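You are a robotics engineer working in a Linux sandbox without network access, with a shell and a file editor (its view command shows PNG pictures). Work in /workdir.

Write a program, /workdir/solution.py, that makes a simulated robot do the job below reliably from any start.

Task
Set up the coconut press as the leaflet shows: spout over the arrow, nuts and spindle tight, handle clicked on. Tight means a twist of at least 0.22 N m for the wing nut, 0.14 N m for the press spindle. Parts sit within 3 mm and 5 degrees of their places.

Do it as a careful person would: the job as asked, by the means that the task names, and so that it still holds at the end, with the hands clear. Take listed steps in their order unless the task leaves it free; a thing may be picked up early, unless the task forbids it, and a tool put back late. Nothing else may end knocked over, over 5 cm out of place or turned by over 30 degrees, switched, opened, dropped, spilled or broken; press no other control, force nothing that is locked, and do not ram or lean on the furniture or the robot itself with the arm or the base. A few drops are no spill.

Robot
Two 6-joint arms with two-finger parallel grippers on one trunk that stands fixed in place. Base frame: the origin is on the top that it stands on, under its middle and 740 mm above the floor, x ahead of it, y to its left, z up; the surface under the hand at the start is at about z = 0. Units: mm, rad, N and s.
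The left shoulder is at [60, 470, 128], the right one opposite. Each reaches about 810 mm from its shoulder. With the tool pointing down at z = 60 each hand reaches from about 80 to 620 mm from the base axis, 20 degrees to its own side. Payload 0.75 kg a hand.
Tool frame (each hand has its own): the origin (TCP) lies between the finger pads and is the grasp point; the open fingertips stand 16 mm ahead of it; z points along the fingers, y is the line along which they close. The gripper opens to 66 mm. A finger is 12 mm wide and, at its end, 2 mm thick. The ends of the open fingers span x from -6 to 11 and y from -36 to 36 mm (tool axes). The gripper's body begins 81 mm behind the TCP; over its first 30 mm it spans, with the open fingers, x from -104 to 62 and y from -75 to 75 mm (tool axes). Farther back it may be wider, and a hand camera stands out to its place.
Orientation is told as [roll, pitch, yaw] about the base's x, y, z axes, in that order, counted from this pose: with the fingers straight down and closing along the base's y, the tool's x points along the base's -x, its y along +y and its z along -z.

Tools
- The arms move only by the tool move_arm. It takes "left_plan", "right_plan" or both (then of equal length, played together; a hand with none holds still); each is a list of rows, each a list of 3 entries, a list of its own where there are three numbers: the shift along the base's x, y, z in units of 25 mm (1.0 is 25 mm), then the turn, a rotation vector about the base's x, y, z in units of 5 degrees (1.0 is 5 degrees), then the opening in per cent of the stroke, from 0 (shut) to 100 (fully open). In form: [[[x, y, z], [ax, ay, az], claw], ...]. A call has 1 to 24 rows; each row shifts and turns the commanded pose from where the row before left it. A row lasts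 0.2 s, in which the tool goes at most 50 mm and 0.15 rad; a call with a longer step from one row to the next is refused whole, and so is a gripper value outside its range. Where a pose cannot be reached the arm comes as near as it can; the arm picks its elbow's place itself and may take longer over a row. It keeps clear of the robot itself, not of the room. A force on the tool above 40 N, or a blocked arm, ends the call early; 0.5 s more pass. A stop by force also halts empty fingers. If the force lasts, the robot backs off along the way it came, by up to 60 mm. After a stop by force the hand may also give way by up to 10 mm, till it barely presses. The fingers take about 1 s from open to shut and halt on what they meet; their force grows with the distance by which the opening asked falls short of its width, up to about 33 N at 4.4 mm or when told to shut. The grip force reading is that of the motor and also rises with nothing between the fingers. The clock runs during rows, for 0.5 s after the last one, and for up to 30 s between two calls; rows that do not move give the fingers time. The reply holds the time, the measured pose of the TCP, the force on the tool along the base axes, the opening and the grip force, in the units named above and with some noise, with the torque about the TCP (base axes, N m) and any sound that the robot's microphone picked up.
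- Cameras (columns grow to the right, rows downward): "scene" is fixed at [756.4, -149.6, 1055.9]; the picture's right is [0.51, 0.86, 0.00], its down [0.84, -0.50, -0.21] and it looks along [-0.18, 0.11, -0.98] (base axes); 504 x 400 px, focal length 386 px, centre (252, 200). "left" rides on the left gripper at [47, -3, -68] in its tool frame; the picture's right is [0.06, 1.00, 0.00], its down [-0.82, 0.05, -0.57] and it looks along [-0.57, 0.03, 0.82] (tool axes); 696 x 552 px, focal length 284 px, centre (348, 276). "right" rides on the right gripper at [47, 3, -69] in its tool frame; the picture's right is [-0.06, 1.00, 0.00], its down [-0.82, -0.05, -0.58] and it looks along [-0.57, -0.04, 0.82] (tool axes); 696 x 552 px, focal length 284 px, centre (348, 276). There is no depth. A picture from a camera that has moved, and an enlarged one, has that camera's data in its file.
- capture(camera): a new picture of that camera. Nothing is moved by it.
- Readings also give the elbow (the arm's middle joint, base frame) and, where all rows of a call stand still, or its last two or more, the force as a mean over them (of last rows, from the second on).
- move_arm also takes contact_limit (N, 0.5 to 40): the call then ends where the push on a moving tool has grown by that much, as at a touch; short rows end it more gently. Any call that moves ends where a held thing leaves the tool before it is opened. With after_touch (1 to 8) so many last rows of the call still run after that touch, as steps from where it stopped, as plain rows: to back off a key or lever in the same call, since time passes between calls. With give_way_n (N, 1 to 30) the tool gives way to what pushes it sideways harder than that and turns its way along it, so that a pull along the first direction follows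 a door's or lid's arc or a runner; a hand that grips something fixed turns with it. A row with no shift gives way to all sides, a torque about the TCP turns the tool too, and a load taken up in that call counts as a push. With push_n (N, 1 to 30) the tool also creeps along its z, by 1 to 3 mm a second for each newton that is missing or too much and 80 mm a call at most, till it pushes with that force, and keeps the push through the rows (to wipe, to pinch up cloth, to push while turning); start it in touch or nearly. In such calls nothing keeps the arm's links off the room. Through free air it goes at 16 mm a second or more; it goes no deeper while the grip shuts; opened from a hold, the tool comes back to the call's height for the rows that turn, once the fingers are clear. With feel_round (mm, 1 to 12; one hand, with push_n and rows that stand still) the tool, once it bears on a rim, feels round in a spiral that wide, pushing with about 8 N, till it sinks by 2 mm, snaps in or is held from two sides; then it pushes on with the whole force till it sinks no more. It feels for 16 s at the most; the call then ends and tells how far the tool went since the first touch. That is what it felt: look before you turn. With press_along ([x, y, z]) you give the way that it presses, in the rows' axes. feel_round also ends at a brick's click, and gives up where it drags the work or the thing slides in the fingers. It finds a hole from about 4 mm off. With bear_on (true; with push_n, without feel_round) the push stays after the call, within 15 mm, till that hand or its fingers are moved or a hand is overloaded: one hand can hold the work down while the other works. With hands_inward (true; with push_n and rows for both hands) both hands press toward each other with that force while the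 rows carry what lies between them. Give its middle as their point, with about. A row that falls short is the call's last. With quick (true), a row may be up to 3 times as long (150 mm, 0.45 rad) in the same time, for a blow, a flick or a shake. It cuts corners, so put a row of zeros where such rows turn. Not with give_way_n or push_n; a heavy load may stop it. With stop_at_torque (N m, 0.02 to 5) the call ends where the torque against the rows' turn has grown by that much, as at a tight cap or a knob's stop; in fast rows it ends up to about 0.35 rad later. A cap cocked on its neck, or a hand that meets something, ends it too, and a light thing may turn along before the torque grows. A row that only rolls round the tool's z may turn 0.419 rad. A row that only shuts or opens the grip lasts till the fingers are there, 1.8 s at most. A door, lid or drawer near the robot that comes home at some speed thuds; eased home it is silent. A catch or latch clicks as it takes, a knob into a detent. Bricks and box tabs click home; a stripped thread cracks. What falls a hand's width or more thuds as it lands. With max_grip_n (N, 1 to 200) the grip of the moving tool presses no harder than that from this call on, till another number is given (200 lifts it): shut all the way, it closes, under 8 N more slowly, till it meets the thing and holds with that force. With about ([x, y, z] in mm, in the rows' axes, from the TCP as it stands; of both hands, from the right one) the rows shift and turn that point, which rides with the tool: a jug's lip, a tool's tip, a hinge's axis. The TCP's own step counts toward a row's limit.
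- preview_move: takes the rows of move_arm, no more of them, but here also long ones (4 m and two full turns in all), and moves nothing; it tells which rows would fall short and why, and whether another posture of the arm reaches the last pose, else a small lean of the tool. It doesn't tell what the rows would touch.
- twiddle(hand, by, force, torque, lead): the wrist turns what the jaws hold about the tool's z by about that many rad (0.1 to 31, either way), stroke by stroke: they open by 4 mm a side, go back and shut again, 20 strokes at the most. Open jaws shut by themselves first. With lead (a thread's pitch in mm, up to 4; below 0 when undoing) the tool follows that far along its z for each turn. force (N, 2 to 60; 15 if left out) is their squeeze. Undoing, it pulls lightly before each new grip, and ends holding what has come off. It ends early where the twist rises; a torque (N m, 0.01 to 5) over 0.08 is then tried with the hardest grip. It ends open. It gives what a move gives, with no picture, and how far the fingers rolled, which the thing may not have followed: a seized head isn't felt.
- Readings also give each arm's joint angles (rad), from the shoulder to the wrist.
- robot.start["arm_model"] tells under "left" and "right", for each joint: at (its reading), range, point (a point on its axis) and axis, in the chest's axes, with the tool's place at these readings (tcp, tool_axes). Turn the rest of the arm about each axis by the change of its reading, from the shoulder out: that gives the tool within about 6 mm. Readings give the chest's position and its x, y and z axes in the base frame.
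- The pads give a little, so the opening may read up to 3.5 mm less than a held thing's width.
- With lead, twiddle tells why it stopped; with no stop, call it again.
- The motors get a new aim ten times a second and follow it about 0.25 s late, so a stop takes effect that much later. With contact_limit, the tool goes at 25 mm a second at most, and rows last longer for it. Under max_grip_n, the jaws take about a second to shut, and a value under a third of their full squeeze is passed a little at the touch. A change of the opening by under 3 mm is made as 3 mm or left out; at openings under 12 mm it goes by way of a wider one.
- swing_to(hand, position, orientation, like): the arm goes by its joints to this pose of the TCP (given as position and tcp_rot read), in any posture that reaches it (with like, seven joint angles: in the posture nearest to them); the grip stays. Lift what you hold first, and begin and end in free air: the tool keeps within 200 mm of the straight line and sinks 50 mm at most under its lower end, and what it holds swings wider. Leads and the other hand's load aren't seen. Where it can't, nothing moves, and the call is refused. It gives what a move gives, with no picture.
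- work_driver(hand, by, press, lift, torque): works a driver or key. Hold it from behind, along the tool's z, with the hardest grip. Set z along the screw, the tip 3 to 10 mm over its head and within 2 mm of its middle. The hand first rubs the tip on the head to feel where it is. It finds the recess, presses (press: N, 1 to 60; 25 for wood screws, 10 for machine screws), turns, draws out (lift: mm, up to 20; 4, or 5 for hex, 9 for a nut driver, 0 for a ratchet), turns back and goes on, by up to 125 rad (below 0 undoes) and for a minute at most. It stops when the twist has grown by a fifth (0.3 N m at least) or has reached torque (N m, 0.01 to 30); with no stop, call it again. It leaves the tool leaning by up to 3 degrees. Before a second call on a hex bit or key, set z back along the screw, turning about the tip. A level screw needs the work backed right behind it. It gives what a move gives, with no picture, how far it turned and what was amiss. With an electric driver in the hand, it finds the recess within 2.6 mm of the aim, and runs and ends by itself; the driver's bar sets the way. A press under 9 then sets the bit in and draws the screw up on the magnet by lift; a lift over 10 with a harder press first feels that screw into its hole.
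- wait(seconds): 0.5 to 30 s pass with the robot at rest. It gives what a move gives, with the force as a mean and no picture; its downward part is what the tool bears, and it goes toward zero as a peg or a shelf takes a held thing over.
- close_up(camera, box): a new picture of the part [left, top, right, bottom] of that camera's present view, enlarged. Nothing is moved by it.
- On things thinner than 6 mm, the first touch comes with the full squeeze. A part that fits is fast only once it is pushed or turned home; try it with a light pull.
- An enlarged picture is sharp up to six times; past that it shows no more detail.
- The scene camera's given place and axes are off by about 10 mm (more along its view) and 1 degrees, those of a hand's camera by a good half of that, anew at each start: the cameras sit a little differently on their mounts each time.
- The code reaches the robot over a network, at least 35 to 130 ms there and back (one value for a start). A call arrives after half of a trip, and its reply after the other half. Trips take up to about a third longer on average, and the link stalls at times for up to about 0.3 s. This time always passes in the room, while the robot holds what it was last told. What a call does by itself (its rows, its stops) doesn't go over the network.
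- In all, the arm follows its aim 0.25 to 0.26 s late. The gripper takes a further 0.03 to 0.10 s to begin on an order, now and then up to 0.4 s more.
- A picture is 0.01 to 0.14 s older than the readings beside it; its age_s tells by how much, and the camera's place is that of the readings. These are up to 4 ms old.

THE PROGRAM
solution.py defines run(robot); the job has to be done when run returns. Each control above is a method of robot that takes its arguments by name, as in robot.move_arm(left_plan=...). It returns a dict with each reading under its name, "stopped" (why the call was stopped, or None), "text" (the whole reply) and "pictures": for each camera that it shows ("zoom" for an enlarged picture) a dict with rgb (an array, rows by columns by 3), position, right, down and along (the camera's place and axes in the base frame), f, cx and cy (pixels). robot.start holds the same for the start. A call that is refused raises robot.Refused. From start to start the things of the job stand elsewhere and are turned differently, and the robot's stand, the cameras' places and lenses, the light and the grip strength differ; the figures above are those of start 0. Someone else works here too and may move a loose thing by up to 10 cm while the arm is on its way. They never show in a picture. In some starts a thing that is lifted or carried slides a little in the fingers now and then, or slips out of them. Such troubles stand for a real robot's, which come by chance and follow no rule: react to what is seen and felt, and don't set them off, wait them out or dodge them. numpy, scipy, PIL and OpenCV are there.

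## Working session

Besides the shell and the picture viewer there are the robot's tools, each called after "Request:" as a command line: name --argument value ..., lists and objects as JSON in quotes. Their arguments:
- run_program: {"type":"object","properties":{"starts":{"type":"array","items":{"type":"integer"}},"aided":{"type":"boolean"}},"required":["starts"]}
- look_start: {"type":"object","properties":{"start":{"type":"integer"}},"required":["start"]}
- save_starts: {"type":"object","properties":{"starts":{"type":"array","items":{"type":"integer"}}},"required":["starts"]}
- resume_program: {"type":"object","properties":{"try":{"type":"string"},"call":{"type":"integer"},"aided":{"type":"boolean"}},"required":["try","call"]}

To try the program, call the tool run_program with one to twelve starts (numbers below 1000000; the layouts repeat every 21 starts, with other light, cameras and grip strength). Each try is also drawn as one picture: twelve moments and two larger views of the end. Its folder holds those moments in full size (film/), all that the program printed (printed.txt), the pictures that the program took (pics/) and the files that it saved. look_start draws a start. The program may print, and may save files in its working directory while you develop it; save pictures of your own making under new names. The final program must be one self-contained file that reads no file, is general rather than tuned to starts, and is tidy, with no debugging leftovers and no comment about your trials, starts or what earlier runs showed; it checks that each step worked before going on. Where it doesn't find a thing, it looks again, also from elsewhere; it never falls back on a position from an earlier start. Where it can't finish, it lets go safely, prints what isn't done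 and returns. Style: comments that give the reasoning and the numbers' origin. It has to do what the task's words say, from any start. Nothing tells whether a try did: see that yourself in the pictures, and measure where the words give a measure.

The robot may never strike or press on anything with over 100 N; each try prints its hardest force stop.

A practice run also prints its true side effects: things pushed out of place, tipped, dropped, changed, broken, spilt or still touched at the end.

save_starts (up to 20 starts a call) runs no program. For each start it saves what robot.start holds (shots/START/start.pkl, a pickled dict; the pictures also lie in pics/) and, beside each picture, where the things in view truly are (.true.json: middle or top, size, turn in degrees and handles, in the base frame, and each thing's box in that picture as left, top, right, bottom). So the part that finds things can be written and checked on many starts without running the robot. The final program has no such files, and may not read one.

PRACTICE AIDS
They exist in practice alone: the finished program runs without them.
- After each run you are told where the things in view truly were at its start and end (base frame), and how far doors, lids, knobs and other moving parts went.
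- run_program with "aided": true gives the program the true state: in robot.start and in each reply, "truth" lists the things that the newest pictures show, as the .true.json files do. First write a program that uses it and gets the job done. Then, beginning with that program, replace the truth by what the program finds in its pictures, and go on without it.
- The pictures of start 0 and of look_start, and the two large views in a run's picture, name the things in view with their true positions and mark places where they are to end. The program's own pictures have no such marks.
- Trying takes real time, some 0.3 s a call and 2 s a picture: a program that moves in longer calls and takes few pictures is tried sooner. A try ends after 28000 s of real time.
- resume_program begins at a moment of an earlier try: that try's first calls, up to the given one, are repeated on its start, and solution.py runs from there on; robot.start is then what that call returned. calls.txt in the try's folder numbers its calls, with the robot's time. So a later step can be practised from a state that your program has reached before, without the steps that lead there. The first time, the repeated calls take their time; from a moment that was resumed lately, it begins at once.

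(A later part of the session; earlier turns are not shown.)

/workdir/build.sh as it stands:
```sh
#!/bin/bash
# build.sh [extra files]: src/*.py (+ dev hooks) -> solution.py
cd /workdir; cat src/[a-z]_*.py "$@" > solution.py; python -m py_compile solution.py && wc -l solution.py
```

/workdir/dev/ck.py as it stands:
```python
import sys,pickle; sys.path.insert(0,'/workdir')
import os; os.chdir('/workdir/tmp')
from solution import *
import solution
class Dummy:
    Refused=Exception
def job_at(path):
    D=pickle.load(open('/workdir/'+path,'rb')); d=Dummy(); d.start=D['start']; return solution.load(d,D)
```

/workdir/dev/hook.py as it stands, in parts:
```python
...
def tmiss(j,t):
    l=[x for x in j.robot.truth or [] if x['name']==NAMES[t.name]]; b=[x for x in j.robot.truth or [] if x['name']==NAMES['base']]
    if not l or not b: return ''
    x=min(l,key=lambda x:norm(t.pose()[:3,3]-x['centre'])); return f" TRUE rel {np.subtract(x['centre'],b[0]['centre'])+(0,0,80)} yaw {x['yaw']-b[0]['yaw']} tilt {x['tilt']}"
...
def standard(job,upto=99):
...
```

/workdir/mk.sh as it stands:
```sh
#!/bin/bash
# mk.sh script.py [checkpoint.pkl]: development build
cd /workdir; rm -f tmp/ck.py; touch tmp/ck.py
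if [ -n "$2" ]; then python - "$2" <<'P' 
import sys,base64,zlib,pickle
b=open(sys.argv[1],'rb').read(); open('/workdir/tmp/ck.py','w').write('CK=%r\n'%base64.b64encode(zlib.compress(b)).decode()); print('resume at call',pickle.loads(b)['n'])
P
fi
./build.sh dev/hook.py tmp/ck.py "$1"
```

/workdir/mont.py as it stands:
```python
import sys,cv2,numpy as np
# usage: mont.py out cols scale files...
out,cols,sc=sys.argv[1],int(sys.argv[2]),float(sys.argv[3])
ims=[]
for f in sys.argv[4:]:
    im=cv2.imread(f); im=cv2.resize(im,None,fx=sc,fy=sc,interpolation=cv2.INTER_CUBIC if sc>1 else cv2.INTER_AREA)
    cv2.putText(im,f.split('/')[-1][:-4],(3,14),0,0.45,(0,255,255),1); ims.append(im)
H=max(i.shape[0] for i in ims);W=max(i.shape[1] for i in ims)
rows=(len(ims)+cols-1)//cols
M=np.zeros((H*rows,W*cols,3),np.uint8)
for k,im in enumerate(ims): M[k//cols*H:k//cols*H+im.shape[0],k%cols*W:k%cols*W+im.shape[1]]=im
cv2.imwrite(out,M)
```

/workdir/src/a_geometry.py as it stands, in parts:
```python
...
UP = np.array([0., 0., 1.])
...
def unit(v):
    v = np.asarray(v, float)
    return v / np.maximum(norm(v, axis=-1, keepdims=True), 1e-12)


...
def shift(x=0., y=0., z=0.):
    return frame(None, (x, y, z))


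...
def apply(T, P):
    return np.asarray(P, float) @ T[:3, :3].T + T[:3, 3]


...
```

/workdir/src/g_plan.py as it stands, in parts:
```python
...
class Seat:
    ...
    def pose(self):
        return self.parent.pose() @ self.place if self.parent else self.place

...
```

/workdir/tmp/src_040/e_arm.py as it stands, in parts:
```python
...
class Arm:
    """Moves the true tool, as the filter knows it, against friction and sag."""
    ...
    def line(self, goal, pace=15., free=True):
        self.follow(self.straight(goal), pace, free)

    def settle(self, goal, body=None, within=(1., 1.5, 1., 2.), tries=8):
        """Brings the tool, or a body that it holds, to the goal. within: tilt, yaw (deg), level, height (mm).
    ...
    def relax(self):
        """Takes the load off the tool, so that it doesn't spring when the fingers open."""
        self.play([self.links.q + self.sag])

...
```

View /workdir/runs/043_start30/film.png

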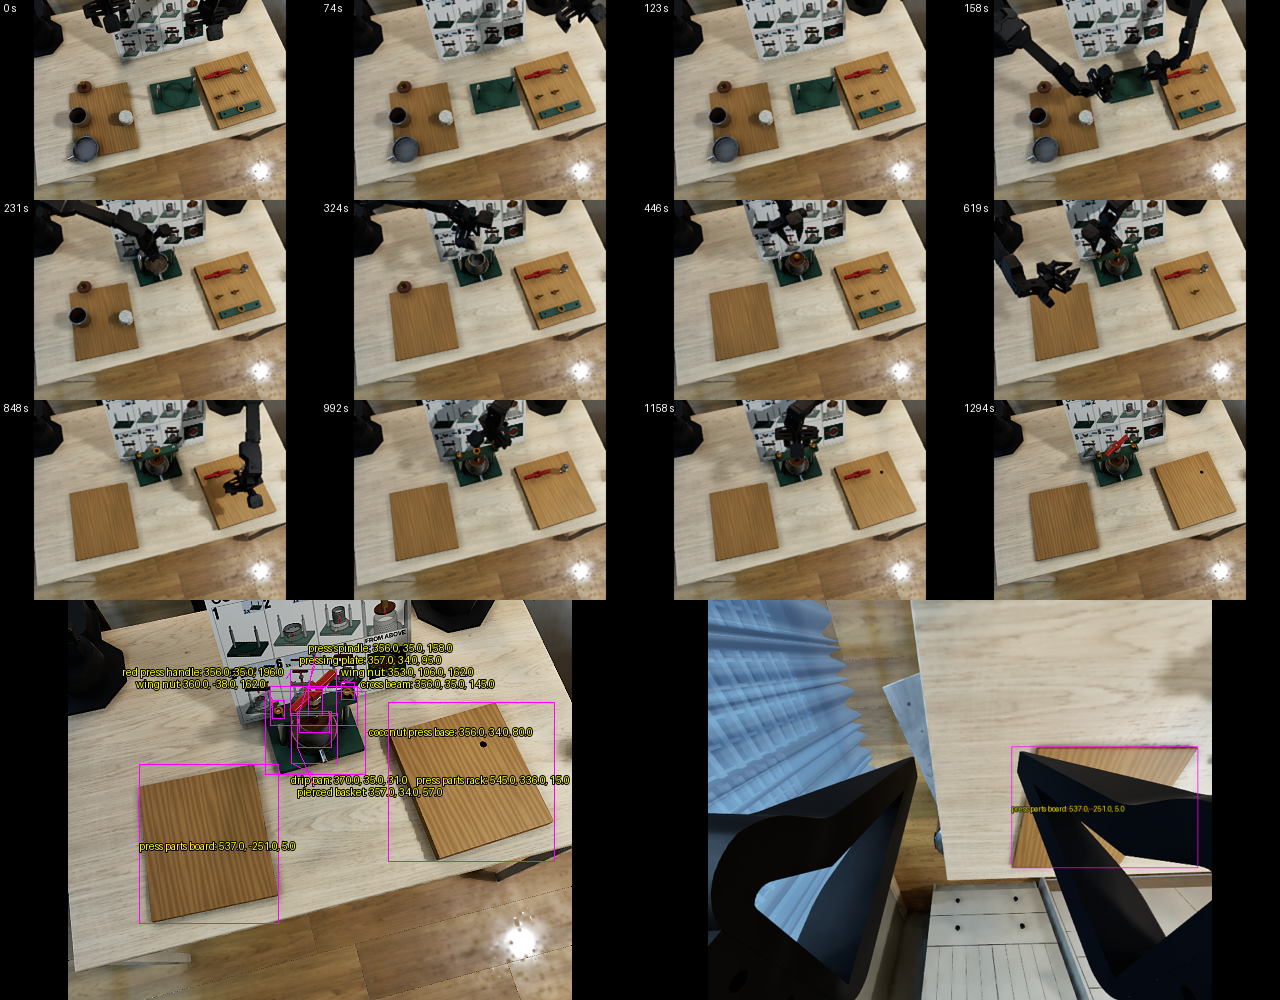

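```bash
cd /workdir; grep -v '^\s*$' runs/043_start25/printed.txt | cut -c1-170 | awk '/== 9handle/,/Traceback/'; grep -v '^\s*$' runs/043_start27/printed.txt | cut -c1-190 | awk '/take spindle/,/SEATED spindle/'| head -30;  grep -v '^\s*$' runs/043_start27/printed.txt | cut -c1-190 | awk '/== 8sp/,/SEATED handle/'; grep -A3 -B3 "\[445\] tighten" runs/043_start28/printed.txt | cut -c1-220; awk '$1>=444 && $1<=470' runs/043_start28/trace.txt
```

```text
== 9handle done at call 822, sim 1196s real 1774s
   [825] scene sees base 0.52 n284 moved [-0.1 -0.1 -0.3] [-2.1  0.8 -1.6] err [ 1.5 -3.1  0. ] yaw -0.5 tilt 0.0/0
   [825] SEATED pan tilt 0.2 yaw -0.7 off 1.0 h 0.0 xy [ 1.  -0.3] TRUE rel [15. -1. 31.] yaw -1.0 tilt 0
   [826] scene sees beam 0.71 n179 moved [ 0.5  0.3 -0.7] [ 0.2  0.3 -2.6] err [ 2.4 -2.1 -1.4] yaw -0.6 tilt 0.2/0
   [826] scene sees base 0.51 n106 moved [ 0.  -0.  -0.3] [-0.3  0.3 -0.2] err [ 1.6 -3.2  0. ] yaw -0.5 tilt 0.0/0
   [826] SEATED beam tilt 0.2 yaw -1.1 off 1.4 h -1.4 xy [ 1.2 -0.8] TRUE rel [  0.   0. 145.] yaw -1.0 tilt 0
   [827] scene sees wing nut 0.13 n18 NO moved [ 0.  -0.  -0.4] [ 0.4 -0.  -0.4] err [ 1.5 -2.5  0.2] yaw -46.1 tilt 0.3/0
   [827] scene sees wing nut 0.34 n15 NO moved [-1.5  0.4 -3.6] [ 1.3  2.5 -4.9] err [ 1.5 -2.5  0.2] yaw -46.1 tilt 0.3/0
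Mishap: the wing nut is not where it was put.
[827] recover
   [830] scene sees base 0.52 n284 moved [-0.1 -0.1 -0.1] [-1.4  0.7 -1.1] err [ 1.5 -3.2  0. ] yaw -0.5 tilt 0.0/0
   [830] SEATED pan tilt 0.3 yaw -0.7 off 1.0 h 0.1 xy [ 1.  -0.1] TRUE rel [15. -1. 31.] yaw -1.0 tilt 0
   [831] scene sees base 0.54 n112 moved [ 0.  -0.  -0.2] [-0.2  0.2 -0.2] err [ 1.5 -3.3  0. ] yaw -0.6 tilt 0.0/0
   [831] SEATED beam tilt 0.6 yaw -1.1 off 1.5 h -1.7 xy [ 1.3 -0.8] TRUE rel [  0.   0. 145.] yaw -1.0 tilt 0
   [832] scene sees wing nut 0.30 n18 NO moved [-1.3  0.6  3. ] [ 1.   2.6 -4.9] err [ 1.4 -2.6  0.2] yaw -46.1 tilt 0.3/0
Mishap: the wing nut is not where it was put.
[832] recover
   [835] scene sees base 0.52 n284 moved [-0.1 -0.1 -0.1] [-1.2  0.6 -0.9] err [ 1.5 -3.3  0. ] yaw -0.6 tilt 0.0/0
   [835] SEATED pan tilt 0.4 yaw -0.8 off 1.0 h 0.2 xy [1.1 0. ] TRUE rel [15. -1. 31.] yaw -1.0 tilt 0
   [836] scene sees base 0.54 n116 moved [ 0.  -0.  -0.2] [-0.2  0.1 -0.2] err [ 1.5 -3.3  0. ] yaw -0.6 tilt 0.0/0
   [836] SEATED beam tilt 0.7 yaw -1.1 off 1.5 h -1.8 xy [ 1.4 -0.9] TRUE rel [  0.   0. 145.] yaw -1.0 tilt 0
   [837] scene sees wing nut 0.38 n16 moved [-1.   0.4 -1.6] [ 1.   2.7 -5. ] err [ 3.6 -0.3 -4.6] yaw -48.1 tilt 1.7/0
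   [837] scene sees wing nut 0.32 n17 NO moved [-0.6  0.7  4.1] [-0.2  0.  -0.3] err [ 3.6 -0.3 -4.6] yaw -58.1 tilt 1.7/0
   [837] scene sees base 0.48 n39 NO moved [-0.1  0.  -0.1] [0.1 0.1 0. ] err [ 1.5 -3.3  0. ] yaw -0.6 tilt 0.0/0
   [837] SEATED wing nut tilt 1.7 yaw 0.0 off 3.4 h -4.6 xy [ 2.6 -1.8] TRUE rel [ -8. -72. 162.] yaw -59.0 tilt 0
Mishap: the wing nut has left its place.
[837] recover
   [840] scene sees base 0.53 n286 moved [-0.1 -0.1 -0.1] [-1.   0.6 -0.8] err [ 1.5 -3.3 -0. ] yaw -0.6 tilt 0.0/0
   [840] SEATED pan tilt 0.4 yaw -0.8 off 1.0 h 0.2 xy [1.1 0.1] TRUE rel [15. -1. 31.] yaw -1.0 tilt 0
   [841] scene sees base 0.54 n116 moved [ 0.  -0.  -0.1] [-0.1  0.1 -0.1] err [ 1.5 -3.3 -0. ] yaw -0.6 tilt 0.0/0
   [841] SEATED beam tilt 0.8 yaw -1.1 off 1.5 h -1.8 xy [ 1.4 -0.9] TRUE rel [  0.   0. 145.] yaw -1.0 tilt 0
   [842] scene sees wing nut 0.36 n16 moved [-2.  -0.3  2.3] [ 0.1 -0.3 -0.3] err [ 3.5 -0.3 -4.8] yaw -56.9 tilt 1.3/0
   [842] scene sees base 0.51 n42 moved [-0.  0. -0.] [ 0.   0.1 -0. ] err [ 1.5 -3.3  0. ] yaw -0.6 tilt 0.0/0
   [842] SEATED wing nut tilt 1.3 yaw 0.0 off 3.4 h -4.8 xy [ 2.6 -1.8] TRUE rel [ -8. -72. 162.] yaw -59.0 tilt 0
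Mishap: the wing nut has left its place.
[842] recover
   [845] scene sees base 0.53 n289 moved [-0.1 -0.1 -0.1] [-0.9  0.5 -0.7] err [ 1.5 -3.3  0. ] yaw -0.6 tilt 0.0/0
   [845] SEATED pan tilt 0.5 yaw -0.8 off 1.0 h 0.2 xy [1.1 0.1] TRUE rel [15. -1. 31.] yaw -1.0 tilt 0
   [846] scene sees base 0.54 n116 moved [ 0.  -0.  -0.1] [-0.1  0.1 -0.1] err [ 1.5 -3.4  0. ] yaw -0.6 tilt 0.0/0
   [846] SEATED beam tilt 0.9 yaw -1.1 off 1.5 h -1.8 xy [ 1.4 -0.9] TRUE rel [  0.   0. 145.] yaw -1.0 tilt 0
   [847] scene sees wing nut 0.36 n16 NO moved [-1.6 -0.3  0.8] [-0.1 -0.2 -0.2] err [ 3.5 -0.3 -4.8] yaw -56.9 tilt 1.3/0
Mishap: the wing nut is not where it was put.
Traceback (most recent call last):
[620] take spindle left lean 20/0 at [504.2 399.6   5. ]
   [632] STOPPED stopped in row 8 (left hand): the held thing left the tool; the commanded pose is now the measured one
Mishap: the left arm was stopped in row 8 (left hand): the held thing left the tool; the commanded pose is now the measured one.
[633] recover
[638] find spindle
   found [504.2 399.5   5. ]  err [ 6.2  1.5 -0. ] yaw 0.2 tilt 0.0/0
[639] take spindle left lean 15/0 at [504.2 399.5   5. ]
   [659] left sees spindle 0.67 n155 moved [ 0.6 -3.1  0.3] [3.6 0.4 0.1] err [ 6.5  1.2 -0.2] yaw 0.2 tilt 2.4/3
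   gap 31.0 32.5
   [664] l tilt 0.6 yaw 0.0 off 2.7 h 51.8 xy [0.7 3. ] f [ 4.5 -6.9  2.1]
   [667] l tilt 0.1 yaw 0.0 off 1.4 h 47.0 xy [1.4 0.3] f [ 4.2 -5.2  0.8]
   [691] l tilt 0.5 yaw 0.0 off 0.1 h 11.2 xy [-0.3 -0.4] f [ 0.7  0.8 -1.8]
   [694] SEATED spindle tilt 1.6 yaw 0.0 off 1.3 h 11.6 xy [-2.  -1.6] TRUE rel [  0.   0. 170.] yaw -62.0 tilt 0
== 8spindle done at call 831, sim 1204s real 1772s
[831] take handle left lean 20/0 at [484.8 289.3  29. ]
   gap 22.8 32.4
   [845] STOPPED stopped in row 6 (left hand): the held thing left the tool; the commanded pose is now the measured one
Mishap: the left arm was stopped in row 6 (left hand): the held thing left the tool; the commanded pose is now the measured one.
[846] recover
[851] find handle
   found [472.7 293.2  29. ]  err [5.7 1.2 0. ] yaw -0.1 tilt 0.0/0
[852] take handle left lean 15/0 at [472.7 293.2  29. ]
   gap 22.8 33.6
   [866] left sees handle 0.85 n197 moved [-0.  -0.5  0.1] [ 0.6  0.1 -1.6] err [5.6 2.5 1.2] yaw -0.2 tilt 0.7/0
   [866] left sees spindle 0.49 n22 NO moved [ 0. -0. -0.] [ 0.2  0.7 -0.4] err [ 5.3  1.1 -0.4] yaw -0.4 tilt 0.5/0
   [866] l tilt 0.5 yaw 0.2 off 1.6 h 25.5 xy [0.3 1.7] f [ 4.8 -5.8  2.2]
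   [868] left sees spindle 0.54 n27 moved [ 0.  -0.1 -0. ] [ 0.3  0.5 -0.5] err [ 5.3  1.2 -0.4] yaw -0.4 tilt 0.5/0
   [868] l tilt 0.3 yaw 0.2 off 1.1 h 18.0 xy [-0.5 -1. ] f [ 2.7 -4.8  1.8]
   [876] left sees spindle 0.53 n32 moved [-0.  -0.1 -0. ] [-0.4  0.6 -1. ] err [ 5.2  1.2 -0.5] yaw -0.4 tilt 0.5/0
   [876] l tilt 0.1 yaw 0.1 off 0.7 h 4.3 xy [-0.6  0.4] f [-1.5  1.6 -2.5]
   [878] pressed 3 {}
   [879] left sees spindle 0.52 n32 moved [ 0. -0. -0.] [ 0.2  0.3 -0.6] err [ 5.2  1.2 -0.5] yaw -0.4 tilt 0.5/0
   [879] l tilt 0.6 yaw 0.2 off 0.7 h 4.0 xy [-0.5  0.3] f [-0.6  2.1 -1.4]
   [882] left sees spindle 0.53 n27 moved [-0.  -0.1 -0. ] [-0.1 -0.1 -0.2] err [ 5.2  1.2 -0.5] yaw -0.4 tilt 0.4/0
   [882] l tilt 0.3 yaw 0.0 off 0.4 h 20.1 xy [0.1 0.3] f [-3.3  4.4 -0.8]
   [893] left sees spindle 0.52 n31 moved [ 0. -0. -0.] [-0.1  0.2 -0.8] err [ 5.2  1.2 -0.5] yaw -0.4 tilt 0.4/0
   [893] l tilt 0.3 yaw -0.1 off 0.4 h 3.6 xy [ 0.1 -0.4] f [-2.8  3.3 -2.4]
   [896] left sees handle 0.81 n219 moved [-0.3  0.5 -0.1] [-1.1  0.8 -2.2] err [6.4 0.2 0.2] yaw -0.5 tilt 0.4/0
   [896] left sees spindle 0.54 n38 moved [ 0.  -0.1  0. ] [ 0.5  0.4 -0.2] err [ 5.2  1.2 -0.5] yaw -0.4 tilt 0.4/0
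   [896] SEATED handle tilt 0.7 yaw -0.1 off 1.3 h 1.7 xy [ 0.4 -1.3] TRUE rel [  0.   0. 197.] yaw 20.0 tilt 0
   [442] STOPPED stopped in row 4 (right hand): the held thing left the tool; the commanded pose is now the measured one
   stroke False q5 -0.70 twist 0.00 gap 30.4
   [445] SEATED wing nut tilt 0.5 yaw 0.0 off 0.6 h 0.3 xy [-0.5 -0.1] TRUE rel [  9. -71. 162.] yaw -135.0 tilt 0
   [445] tighten drag 0.08: 0.07/24.4 0.07/24.4 0.06/24.4 0.05/24.4 0.03/24.4 0.06/24.4 0.05/24.6 1.54/22.3 -> True lean 0
   [460] SEATED wing nut tilt 0.5 yaw 0.0 off 0.8 h 0.5 xy [-0.7 -0.1] TRUE rel [  9. -71. 162.] yaw -136.0 tilt 0
== 6nut done at call 461, sim 721s real 1024s
[461] take wing nut left lean 0/0 at [556.9 241.   29. ]
444 right rows 1 p [359.7 -36.1 175.7] f [1.9 3.3 0.8] tq [0.04, -0.02, 0.04] gap 47.3 0.0
446 right rows 4 p [359.5 -33.1 171.3] f [1.2 2.2 1. ] tq [0.02, 0.02, -0.04] gap 47.3 0.0
447 right rows 1 p [358.4 -34.3 173.7] f [ 1.5  1.2 -0.2] tq [-0.02, 0.05, 0.01] gap 47.3 0.1
448 right rows 1 p [360.1 -33.  173.9] f [3.1 4.  2.1] tq [-0.01, 0.06, 0.1] gap 47.3 0.1
449 right rows 1 p [360.6 -32.4 172.1] f [3.5 4.5 1. ] tq [-0.07, 0.0, 0.05] gap 24.4 0.2
450 right rows 1 p [361.1 -32.4 172.1] f [1.  1.8 0. ] tq [-0.01, -0.02, 0.07] gap 24.4 0.0
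451 right rows 1 p [360.7 -32.9 172.2] f [ 2.1  2.5 -0.1] tq [-0.04, 0.03, 0.07] gap 24.4 0.1
452 right rows 1 p [360.8 -32.8 172.2] f [1.2 1.7 0.5] tq [-0.03, 0.04, 0.06] gap 24.4 0.1
453 right rows 1 p [361.  -32.4 172. ] f [3.2 5.9 1.9] tq [-0.03, 0.04, 0.05] gap 24.4 0.0
454 right rows 1 p [359.7 -33.4 172.3] f [-0.1 -0.2 -1.1] tq [0.04, -0.01, 0.03] gap 24.4 0.0
455 right rows 1 p [359.7 -33.4 172.3] f [-1.1 -1.2 -1.2] tq [0.05, -0.04, 0.06] gap 24.4 0.1
456 right rows 1 p [359.8 -33.2 173.1] f [-0.4  0.2  0.6] tq [0.04, 0.01, 0.05] gap 24.6 0.5
457 right rows 1 p [359.5 -32.9 173.2] f [5.  3.7 4.6] tq [0.12, 0.19, 1.55] gap 22.3 25.7
458 right rows 1 p [359.3 -32.8 173.2] f [4.7 3.8 1.8] tq [0.02, -0.06, 0.72] gap 21.8 23.4
459 right rows 1 p [357.9 -34.6 173.1] f [-0.7 -1.5 -1.7] tq [0.03, -0.03, 0.03] gap 46.7 0.0
461 right rows 4 p [354.9 -38.6 218.1] f [-5.3 -5.7 -2.9] tq [0.04, -0.04, -0.05] gap 46.7 0.0
462 right rows 22 p [ 300.8 -494.7  268.3] f [ 2.6 -0.1  2.7] tq [-0.03, 0.07, 0.04] gap 46.7 0.0
463 right rows 1 p [ 305.  -494.5  257.2] f [0.4 0.4 2.4] tq [0.02, 0.07, 0.01] gap 46.7 0.0
464 left rows 1 p [298.3 506.9 256.3] f [0.4 0.6 0.3] tq [-0.02, 0.01, 0.02] gap 51.9 0.0
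465 left rows 19 p [556.9 243.8 103.9] f [-6.4  2.9 -1.7] tq [0.01, 0.04, -0.06] gap 51.9 0.1
467 left rows 3 p [561.2 247.2  78.6] f [ 3.7 -2.2  1. ] tq [0.0, 0.03, -0.02] gap 51.9 0.0
468 left rows 1 p [557.2 246.6  78.3] f [-4.2  1.9 -1.2] tq [0.05, -0.08, 0.05] gap 51.9 0.1
469 left rows 1 p [559.  245.   78.4] f [-1.1  0.2  0.7] tq [0.05, 0.0, -0.01] gap 51.9 0.0
```

```bash
cd /workdir; python mont.py tmp/m.png 3 .8 runs/043_start25/o0825.jpg runs/043_start25/o0826.jpg runs/043_start25/o0827.jpg;  grep -v '^\s*$' runs/043_start25/printed.txt | cut -c1-170 | awk '/\[465\] tighten/,/== 6/'; grep -B6 "\[465\] tighten" runs/043_start25/printed.txt | cut -c1-170
```

```text
   [465] tighten drag 0.09: 0.04/23.8 0.07/23.8 0.01/23.8 0.07/23.8 0.09/23.8 0.05/23.8 0.10/24.1 0.36/24.8 0.41/25.1 0.48/25.4 -> True lean 1
   [482] right sees base 0.48 n69 NO moved [ 0.2 -0.   0. ] [ 0.2  0.8 -0.1] err [ 2. -3.  0.] yaw -0.5 tilt 0.0/0
   [482] SEATED wing nut tilt 0.3 yaw 0.0 off 0.1 h 0.3 xy [ 0.1 -0. ] TRUE rel [ -8. -72. 162.] yaw -60.0 tilt 0
== 6nut done at call 483, sim 753s real 1069s
   [436] SEATED wing nut tilt 0.3 yaw 0.0 off 0.1 h 2.4 xy [ 0.1 -0. ] TRUE rel [ -8. -72. 165.] yaw -28.0 tilt 0
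   [457] right sees base 0.52 n168 moved [ 0.  -0.1  0. ] [0.3 0.1 0. ] err [ 2. -3.  0.] yaw -0.5 tilt 0.0/0
   [457] SEATED wing nut tilt 0.5 yaw 0.0 off 0.2 h 0.0 xy [ 0.1 -0. ] TRUE rel [ -8. -72. 162.] yaw -28.0 tilt 0
   [462] STOPPED stopped in row 3 (right hand): the torque grew by the amount asked; the commanded pose is now the measured one
   stroke False q5 -1.10 twist -0.02 gap 37.0
   [465] SEATED wing nut tilt 0.5 yaw 0.0 off 0.2 h 0.0 xy [ 0.2 -0. ] TRUE rel [ -8. -72. 162.] yaw -55.0 tilt 0
   [465] tighten drag 0.09: 0.04/23.8 0.07/23.8 0.01/23.8 0.07/23.8 0.09/23.8 0.05/23.8 0.10/24.1 0.36/24.8 0.41/25.1 0.48/25.4 -> True lean 1
```

View /workdir/tmp/m.png

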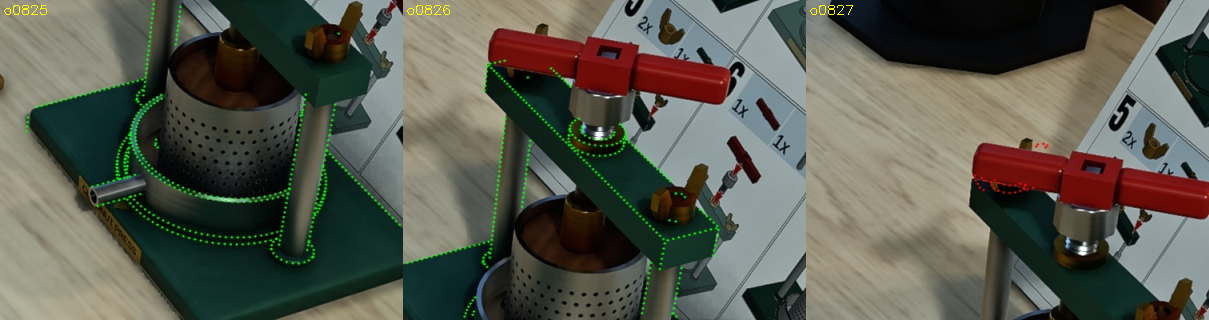

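```bash
cd /workdir; for d in runs/043_*; do echo $d; grep -E "drag \[|centred" $d/printed.txt | cut -c1-110; done; python mont.py tmp/m.png 4 .7 $(for d in runs/043_*; do n=$(grep "== 3bundle" $d/printed.txt | sed -E 's/.*call ([0-9]+),.*/\1/'); printf "$d/o%04d.jpg " $n; done)
```

```text
runs/043_start22
   drag [4.1 4.4] TRUE rel [-3. -4. 50.] yaw 32.0 tilt 0
   drag [2.7 2. ] TRUE rel [-2. -3. 50.] yaw 32.0 tilt 0
   drag [2.3 3.1] TRUE rel [ 0. -1. 50.] yaw 32.0 tilt 0
   drag [2.3 2.5] TRUE rel [ 0.  0. 50.] yaw 32.0 tilt 0
   centred tilt 0.0 yaw 0.0 off 0.6 h 0.0 xy [-0.5  0.4]  TRUE rel [ 1.  1. 50.] yaw 32.0 tilt 0
runs/043_start25
   drag [-4.9  2.3] TRUE rel [ 4. -1. 50.] yaw 54.0 tilt 0
   drag [-2.8 -3.3] TRUE rel [ 2.  2. 50.] yaw 53.0 tilt 0
   drag [-2.2 -2.2] TRUE rel [ 1.  1. 50.] yaw 52.0 tilt 0
   centred tilt 0.0 yaw 0.0 off 1.6 h -0.1 xy [ 1.4 -0.7]  TRUE rel [ 1.  1. 50.] yaw 52.0 tilt 0
runs/043_start27
   drag [3.4 4.4] TRUE rel [-4. -4. 50.] yaw -16.0 tilt 0
   drag [3.1 4.5] TRUE rel [-3. -3. 50.] yaw -16.0 tilt 0
   drag [2.2 3.8] TRUE rel [-2. -3. 50.] yaw -15.0 tilt 0
   drag [1.2 3. ] TRUE rel [-1. -2. 50.] yaw -15.0 tilt 0
   centred tilt 0.0 yaw 0.0 off 1.0 h 0.1 xy [-1.  -0.1]  TRUE rel [ 0.  0. 50.] yaw -16.0 tilt 0
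runs/043_start28
   drag [-1.2  5.7] TRUE rel [ 2. -5. 50.] yaw -18.0 tilt 0
   drag [-2.5  4.6] TRUE rel [ 2. -4. 50.] yaw -18.0 tilt 0
   drag [-2.7  2.1] TRUE rel [ 2. -1. 50.] yaw -18.0 tilt 0
   centred tilt 0.0 yaw 0.0 off 1.1 h -0.1 xy [ 0.3 -1. ]  TRUE rel [ 1.  1. 50.] yaw -19.0 tilt 0
runs/043_start29
   centred tilt 0.0 yaw 0.0 off 0.7 h 0.1 xy [-0.3  0.7]  TRUE rel [ 0.  1. 50.] yaw 4.0 tilt 0
runs/043_start30
   drag [0.2 4.5] TRUE rel [ 0. -4. 50.] yaw -19.0 tilt 0
   drag [1.  3.8] TRUE rel [ 1. -3. 50.] yaw -18.0 tilt 0
   centred tilt 0.0 yaw 0.0 off 1.4 h -0.0 xy [-1.4 -0.1]  TRUE rel [ 2. -1. 50.] yaw -18.0 tilt 0
runs/043_start32
   drag [ 2.7 -4.5] TRUE rel [-2.  3. 50.] yaw -133.0 tilt 0
   drag [ 1.  -4.1] TRUE rel [-2.  3. 50.] yaw -133.0 tilt 0
   drag [ 2.3 -2.4] TRUE rel [-1.  1. 50.] yaw -133.0 tilt 0
   centred tilt 0.0 yaw 0.0 off 1.1 h -0.0 xy [0.7 0.9]  TRUE rel [-1.  0. 50.] yaw -134.0 tilt 0
runs/043_start34
   drag [-4.7  2. ] TRUE rel [ 5. -1. 50.] yaw 59.0 tilt 0
   drag [-3.5  0.1] TRUE rel [ 4.  0. 50.] yaw 59.0 tilt 0
   centred tilt 0.0 yaw 0.0 off 1.4 h 0.0 xy [-1. -1.]  TRUE rel [ 2.  0. 50.] yaw 59.0 tilt 0
```

View /workdir/tmp/m.png

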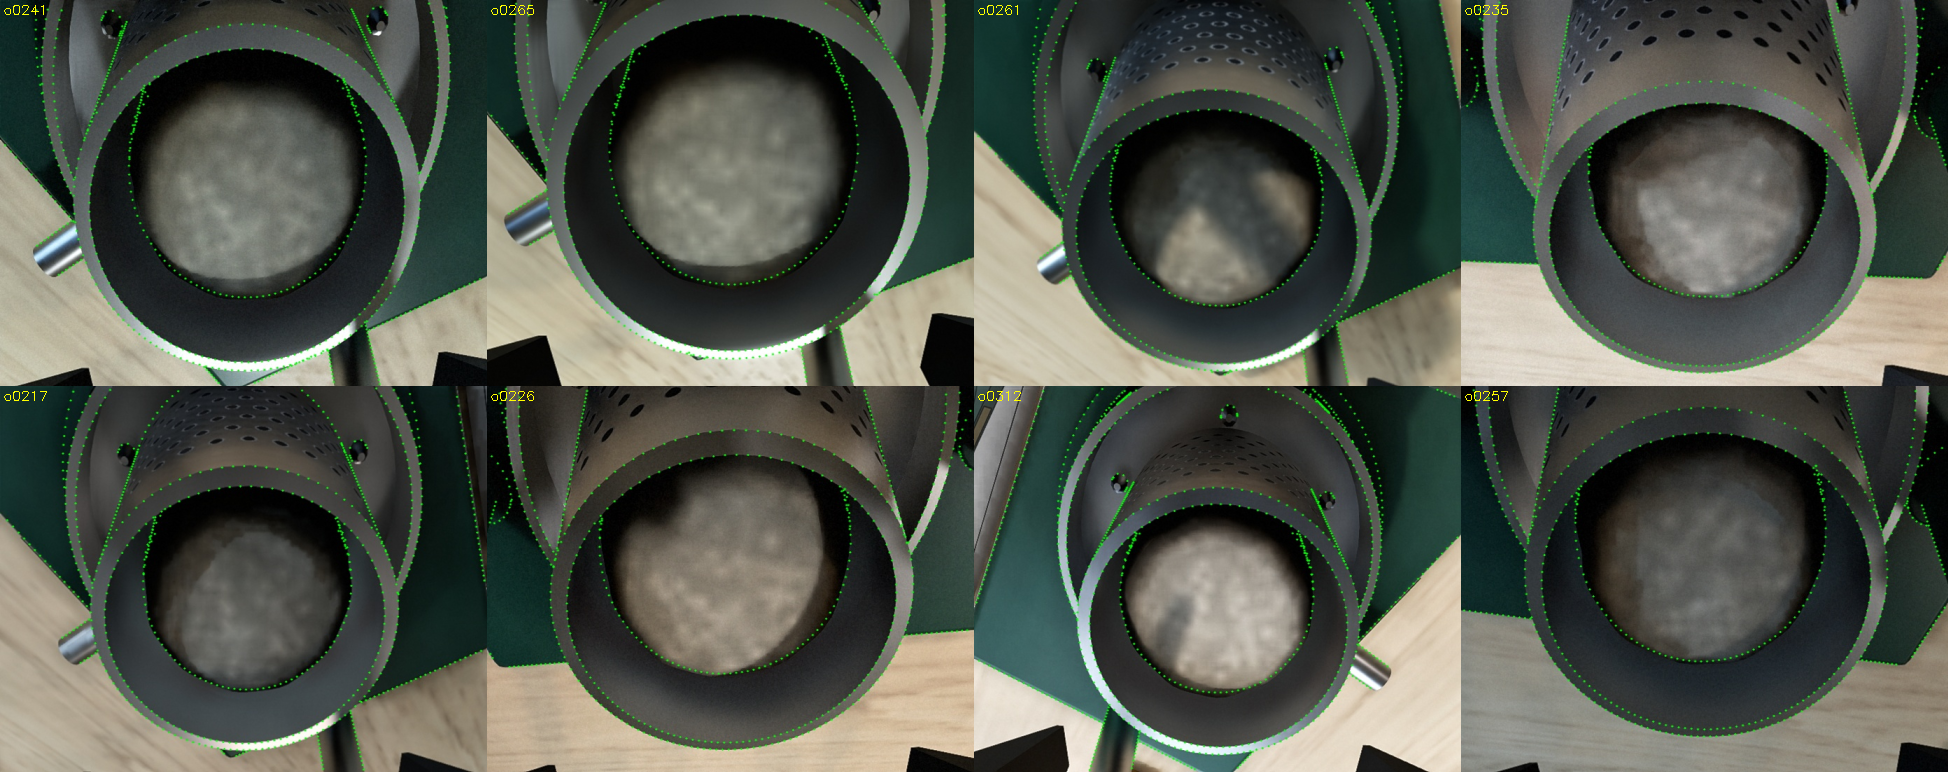

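```bash
cd /workdir; cat > dev/r14.py <<'E'
def peek(tag,a):
    a.robot.capture(camera='scene'); print('      ',tag,a.pose()[:3,3]-JOB.base.pose()[:3,3],apply(a.pose(),(8.8,0,16))-JOB.base.pose()[:3,3],a.force,tmiss(JOB,JOB.bundle))
def drag(self,T,way):
    print('   drag',way)
    self.line(shift(z=8) @ T, 8.)
    self.settle(shift(z=4) @ T, within=(2., 3., 2., 1.5)); peek('over',self)
    self.line(shift(z=-5) @ T, 3., free=False); peek('down',self)
    goal, lead = self.pose()[:3, 3] + way, np.zeros(3)
    for _ in range(16):
        miss = (goal - self.pose()[:3, 3]) * (1, 1, 0)
        if miss @ way < 0:
            break
        lead += .6 * miss + .7 * unit(way)
        self.line(shift(*lead - 5 * UP) @ T, 3., free=False); peek('step',self)
    self.relax(); peek('relax',self)
Arm.drag=drag
script=lambda j:standard(j,3)
E
./mk.sh dev/r14.py runs/043_start27/ck_2basket.pkl
```

```text
resume at call 182
2222 solution.py
```

Request:
resume_program --try "043_start27" --call 182 --aided true

```text
start 27: the program ran to its end; ended at 392 s after 70 calls; force stops 0; side effects: none; picture: runs/044_start27/film.png
truly, at the start (base frame, mm): coconut press base middle [509.0, 63.0, 80.0], turned 87.0 degrees; drip pan middle [613.0, -209.0, 23.0], turned 16.0 degrees; pierced basket middle [399.0, -360.0, 42.0], turned -67.0 degrees; grated coconut bundle middle [445.0, -175.0, 38.0], turned 90.0 degrees; pressing plate middle [612.0, -352.0, 28.0], turned 146.0 degrees; cross beam middle [659.0, 319.0, 41.0], turned 90.0 degrees; wing nut middle [579.0, 254.0, 40.0], turned 90.0 degrees; wing nut middle [579.0, 329.0, 40.0], turned 90.0 degrees; press spindle middle [498.0, 398.0, 49.0], turned 90.0 degrees; red press handle middle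 [479.0, 288.0, 37.0], turned 90.0 degrees; coconut press leaflet middle [192.0, 21.0, 133.0], turned 89.0 degrees; press parts board middle [530.0, -235.0, 5.0], turned 90.0 degrees
truly, at the end (base frame, mm): coconut press base middle [366.0, 26.0, 80.0], turned 89.0 degrees; drip pan middle [381.0, 27.0, 31.0], turned 89.0 degrees; pierced basket middle [366.0, 26.0, 57.0], turned 37.0 degrees; grated coconut bundle middle [366.0, 27.0, 50.0], turned 69.0 degrees; pressing plate middle [612.0, -352.0, 28.0], turned 146.0 degrees; cross beam middle [659.0, 319.0, 41.0], turned 90.0 degrees; wing nut middle [579.0, 254.0, 40.0], turned 90.0 degrees; wing nut middle [579.0, 329.0, 40.0], turned 90.0 degrees; press spindle middle [498.0, 398.0, 49.0], turned 90.0 degrees; red press handle middle [479.0, 288.0, 37.0], turned 90.0 degrees; coconut press leaflet middle [192.0, 21.0, 133.0], turned 89.0 degrees; press parts board middle [530.0, -235.0, 5.0], turned 90.0 degrees; press parts rack middle [559.0, 339.0, 15.0], turned 90.0 degrees
```

```bash
cd /workdir; grep -v '^\s*$' runs/044_start27/printed.txt | cut -c1-170 | awk '/drag/,/== 3/'
```

```text
   drag [ 3.   3.7 -0. ]
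       over [-1.3 -0.5 98.3] [-2.7 -2.9 80.3] [3.  4.1 1.4]  TRUE rel [-2. -1. 50.] yaw -20.0 tilt 1
       down [-0.5  1.1 98.7] [-1.8 -1.1 80.6] [-0.5 -1.3 10.3]  TRUE rel [-1.  0. 50.] yaw -19.0 tilt 3
       step [ 0.9  3.2 99.2] [-0.4  1.  81.1] [-3.2 -5.7  7.1]  TRUE rel [-1.  1. 51.] yaw -19.0 tilt 5
       step [ 2.3  5.3 99.9] [ 1.   3.1 81.8] [-4.8 -5.   7.9]  TRUE rel [ 0.  2. 52.] yaw -20.0 tilt 7
       relax [ 1.9  4.9 99.8] [ 0.6  2.7 81.7] [0.7 0.9 3.6]  TRUE rel [ 0.  2. 52.] yaw -20.0 tilt 6
   [234] right sees bundle 0.67 n75 moved [ 0.  -0.1  0. ] [-1.2  1.2  0.7] err [ 5.4  1.2 -0.5] yaw 0.0 tilt 0.0/0
   drag [ 2.1  1.8 -0. ]
       over [-1.2  0.9 97.8] [-2.7 -1.6 79.7] [-1.3 -3.  -1.5]  TRUE rel [-1.  0. 50.] yaw -20.0 tilt 0
       down [ 2.   3.6 97.9] [ 0.8  1.4 79.8] [-0.7 -0.5  4.6]  TRUE rel [-1.  1. 50.] yaw -20.0 tilt 1
       step [ 2.9  5.7 98.2] [ 1.6  3.5 80.1] [-3.5 -5.   3.6]  TRUE rel [ 0.  2. 51.] yaw -20.0 tilt 3
       step [ 3.7  5.4 98.3] [ 2.3  3.1 80.2] [-2.4 -2.6  6.6]  TRUE rel [ 0.  2. 51.] yaw -20.0 tilt 3
       step [ 4.8  6.7 98.9] [ 3.5  4.6 80.9] [-0.7 -0.5  6.6]  TRUE rel [ 1.  3. 51.] yaw -20.0 tilt 5
       relax [ 4.8  6.9 99. ] [ 3.5  4.8 80.9] [2.  3.1 3. ]  TRUE rel [ 1.  3. 51.] yaw -20.0 tilt 4
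   centred tilt 0.0 yaw 0.0 off 0.2 h 0.1 xy [-0.2  0.1]  TRUE rel [ 0.  1. 50.] yaw -20.0 tilt 0
== 3bundle done at call 252, sim 392s real 371s
```

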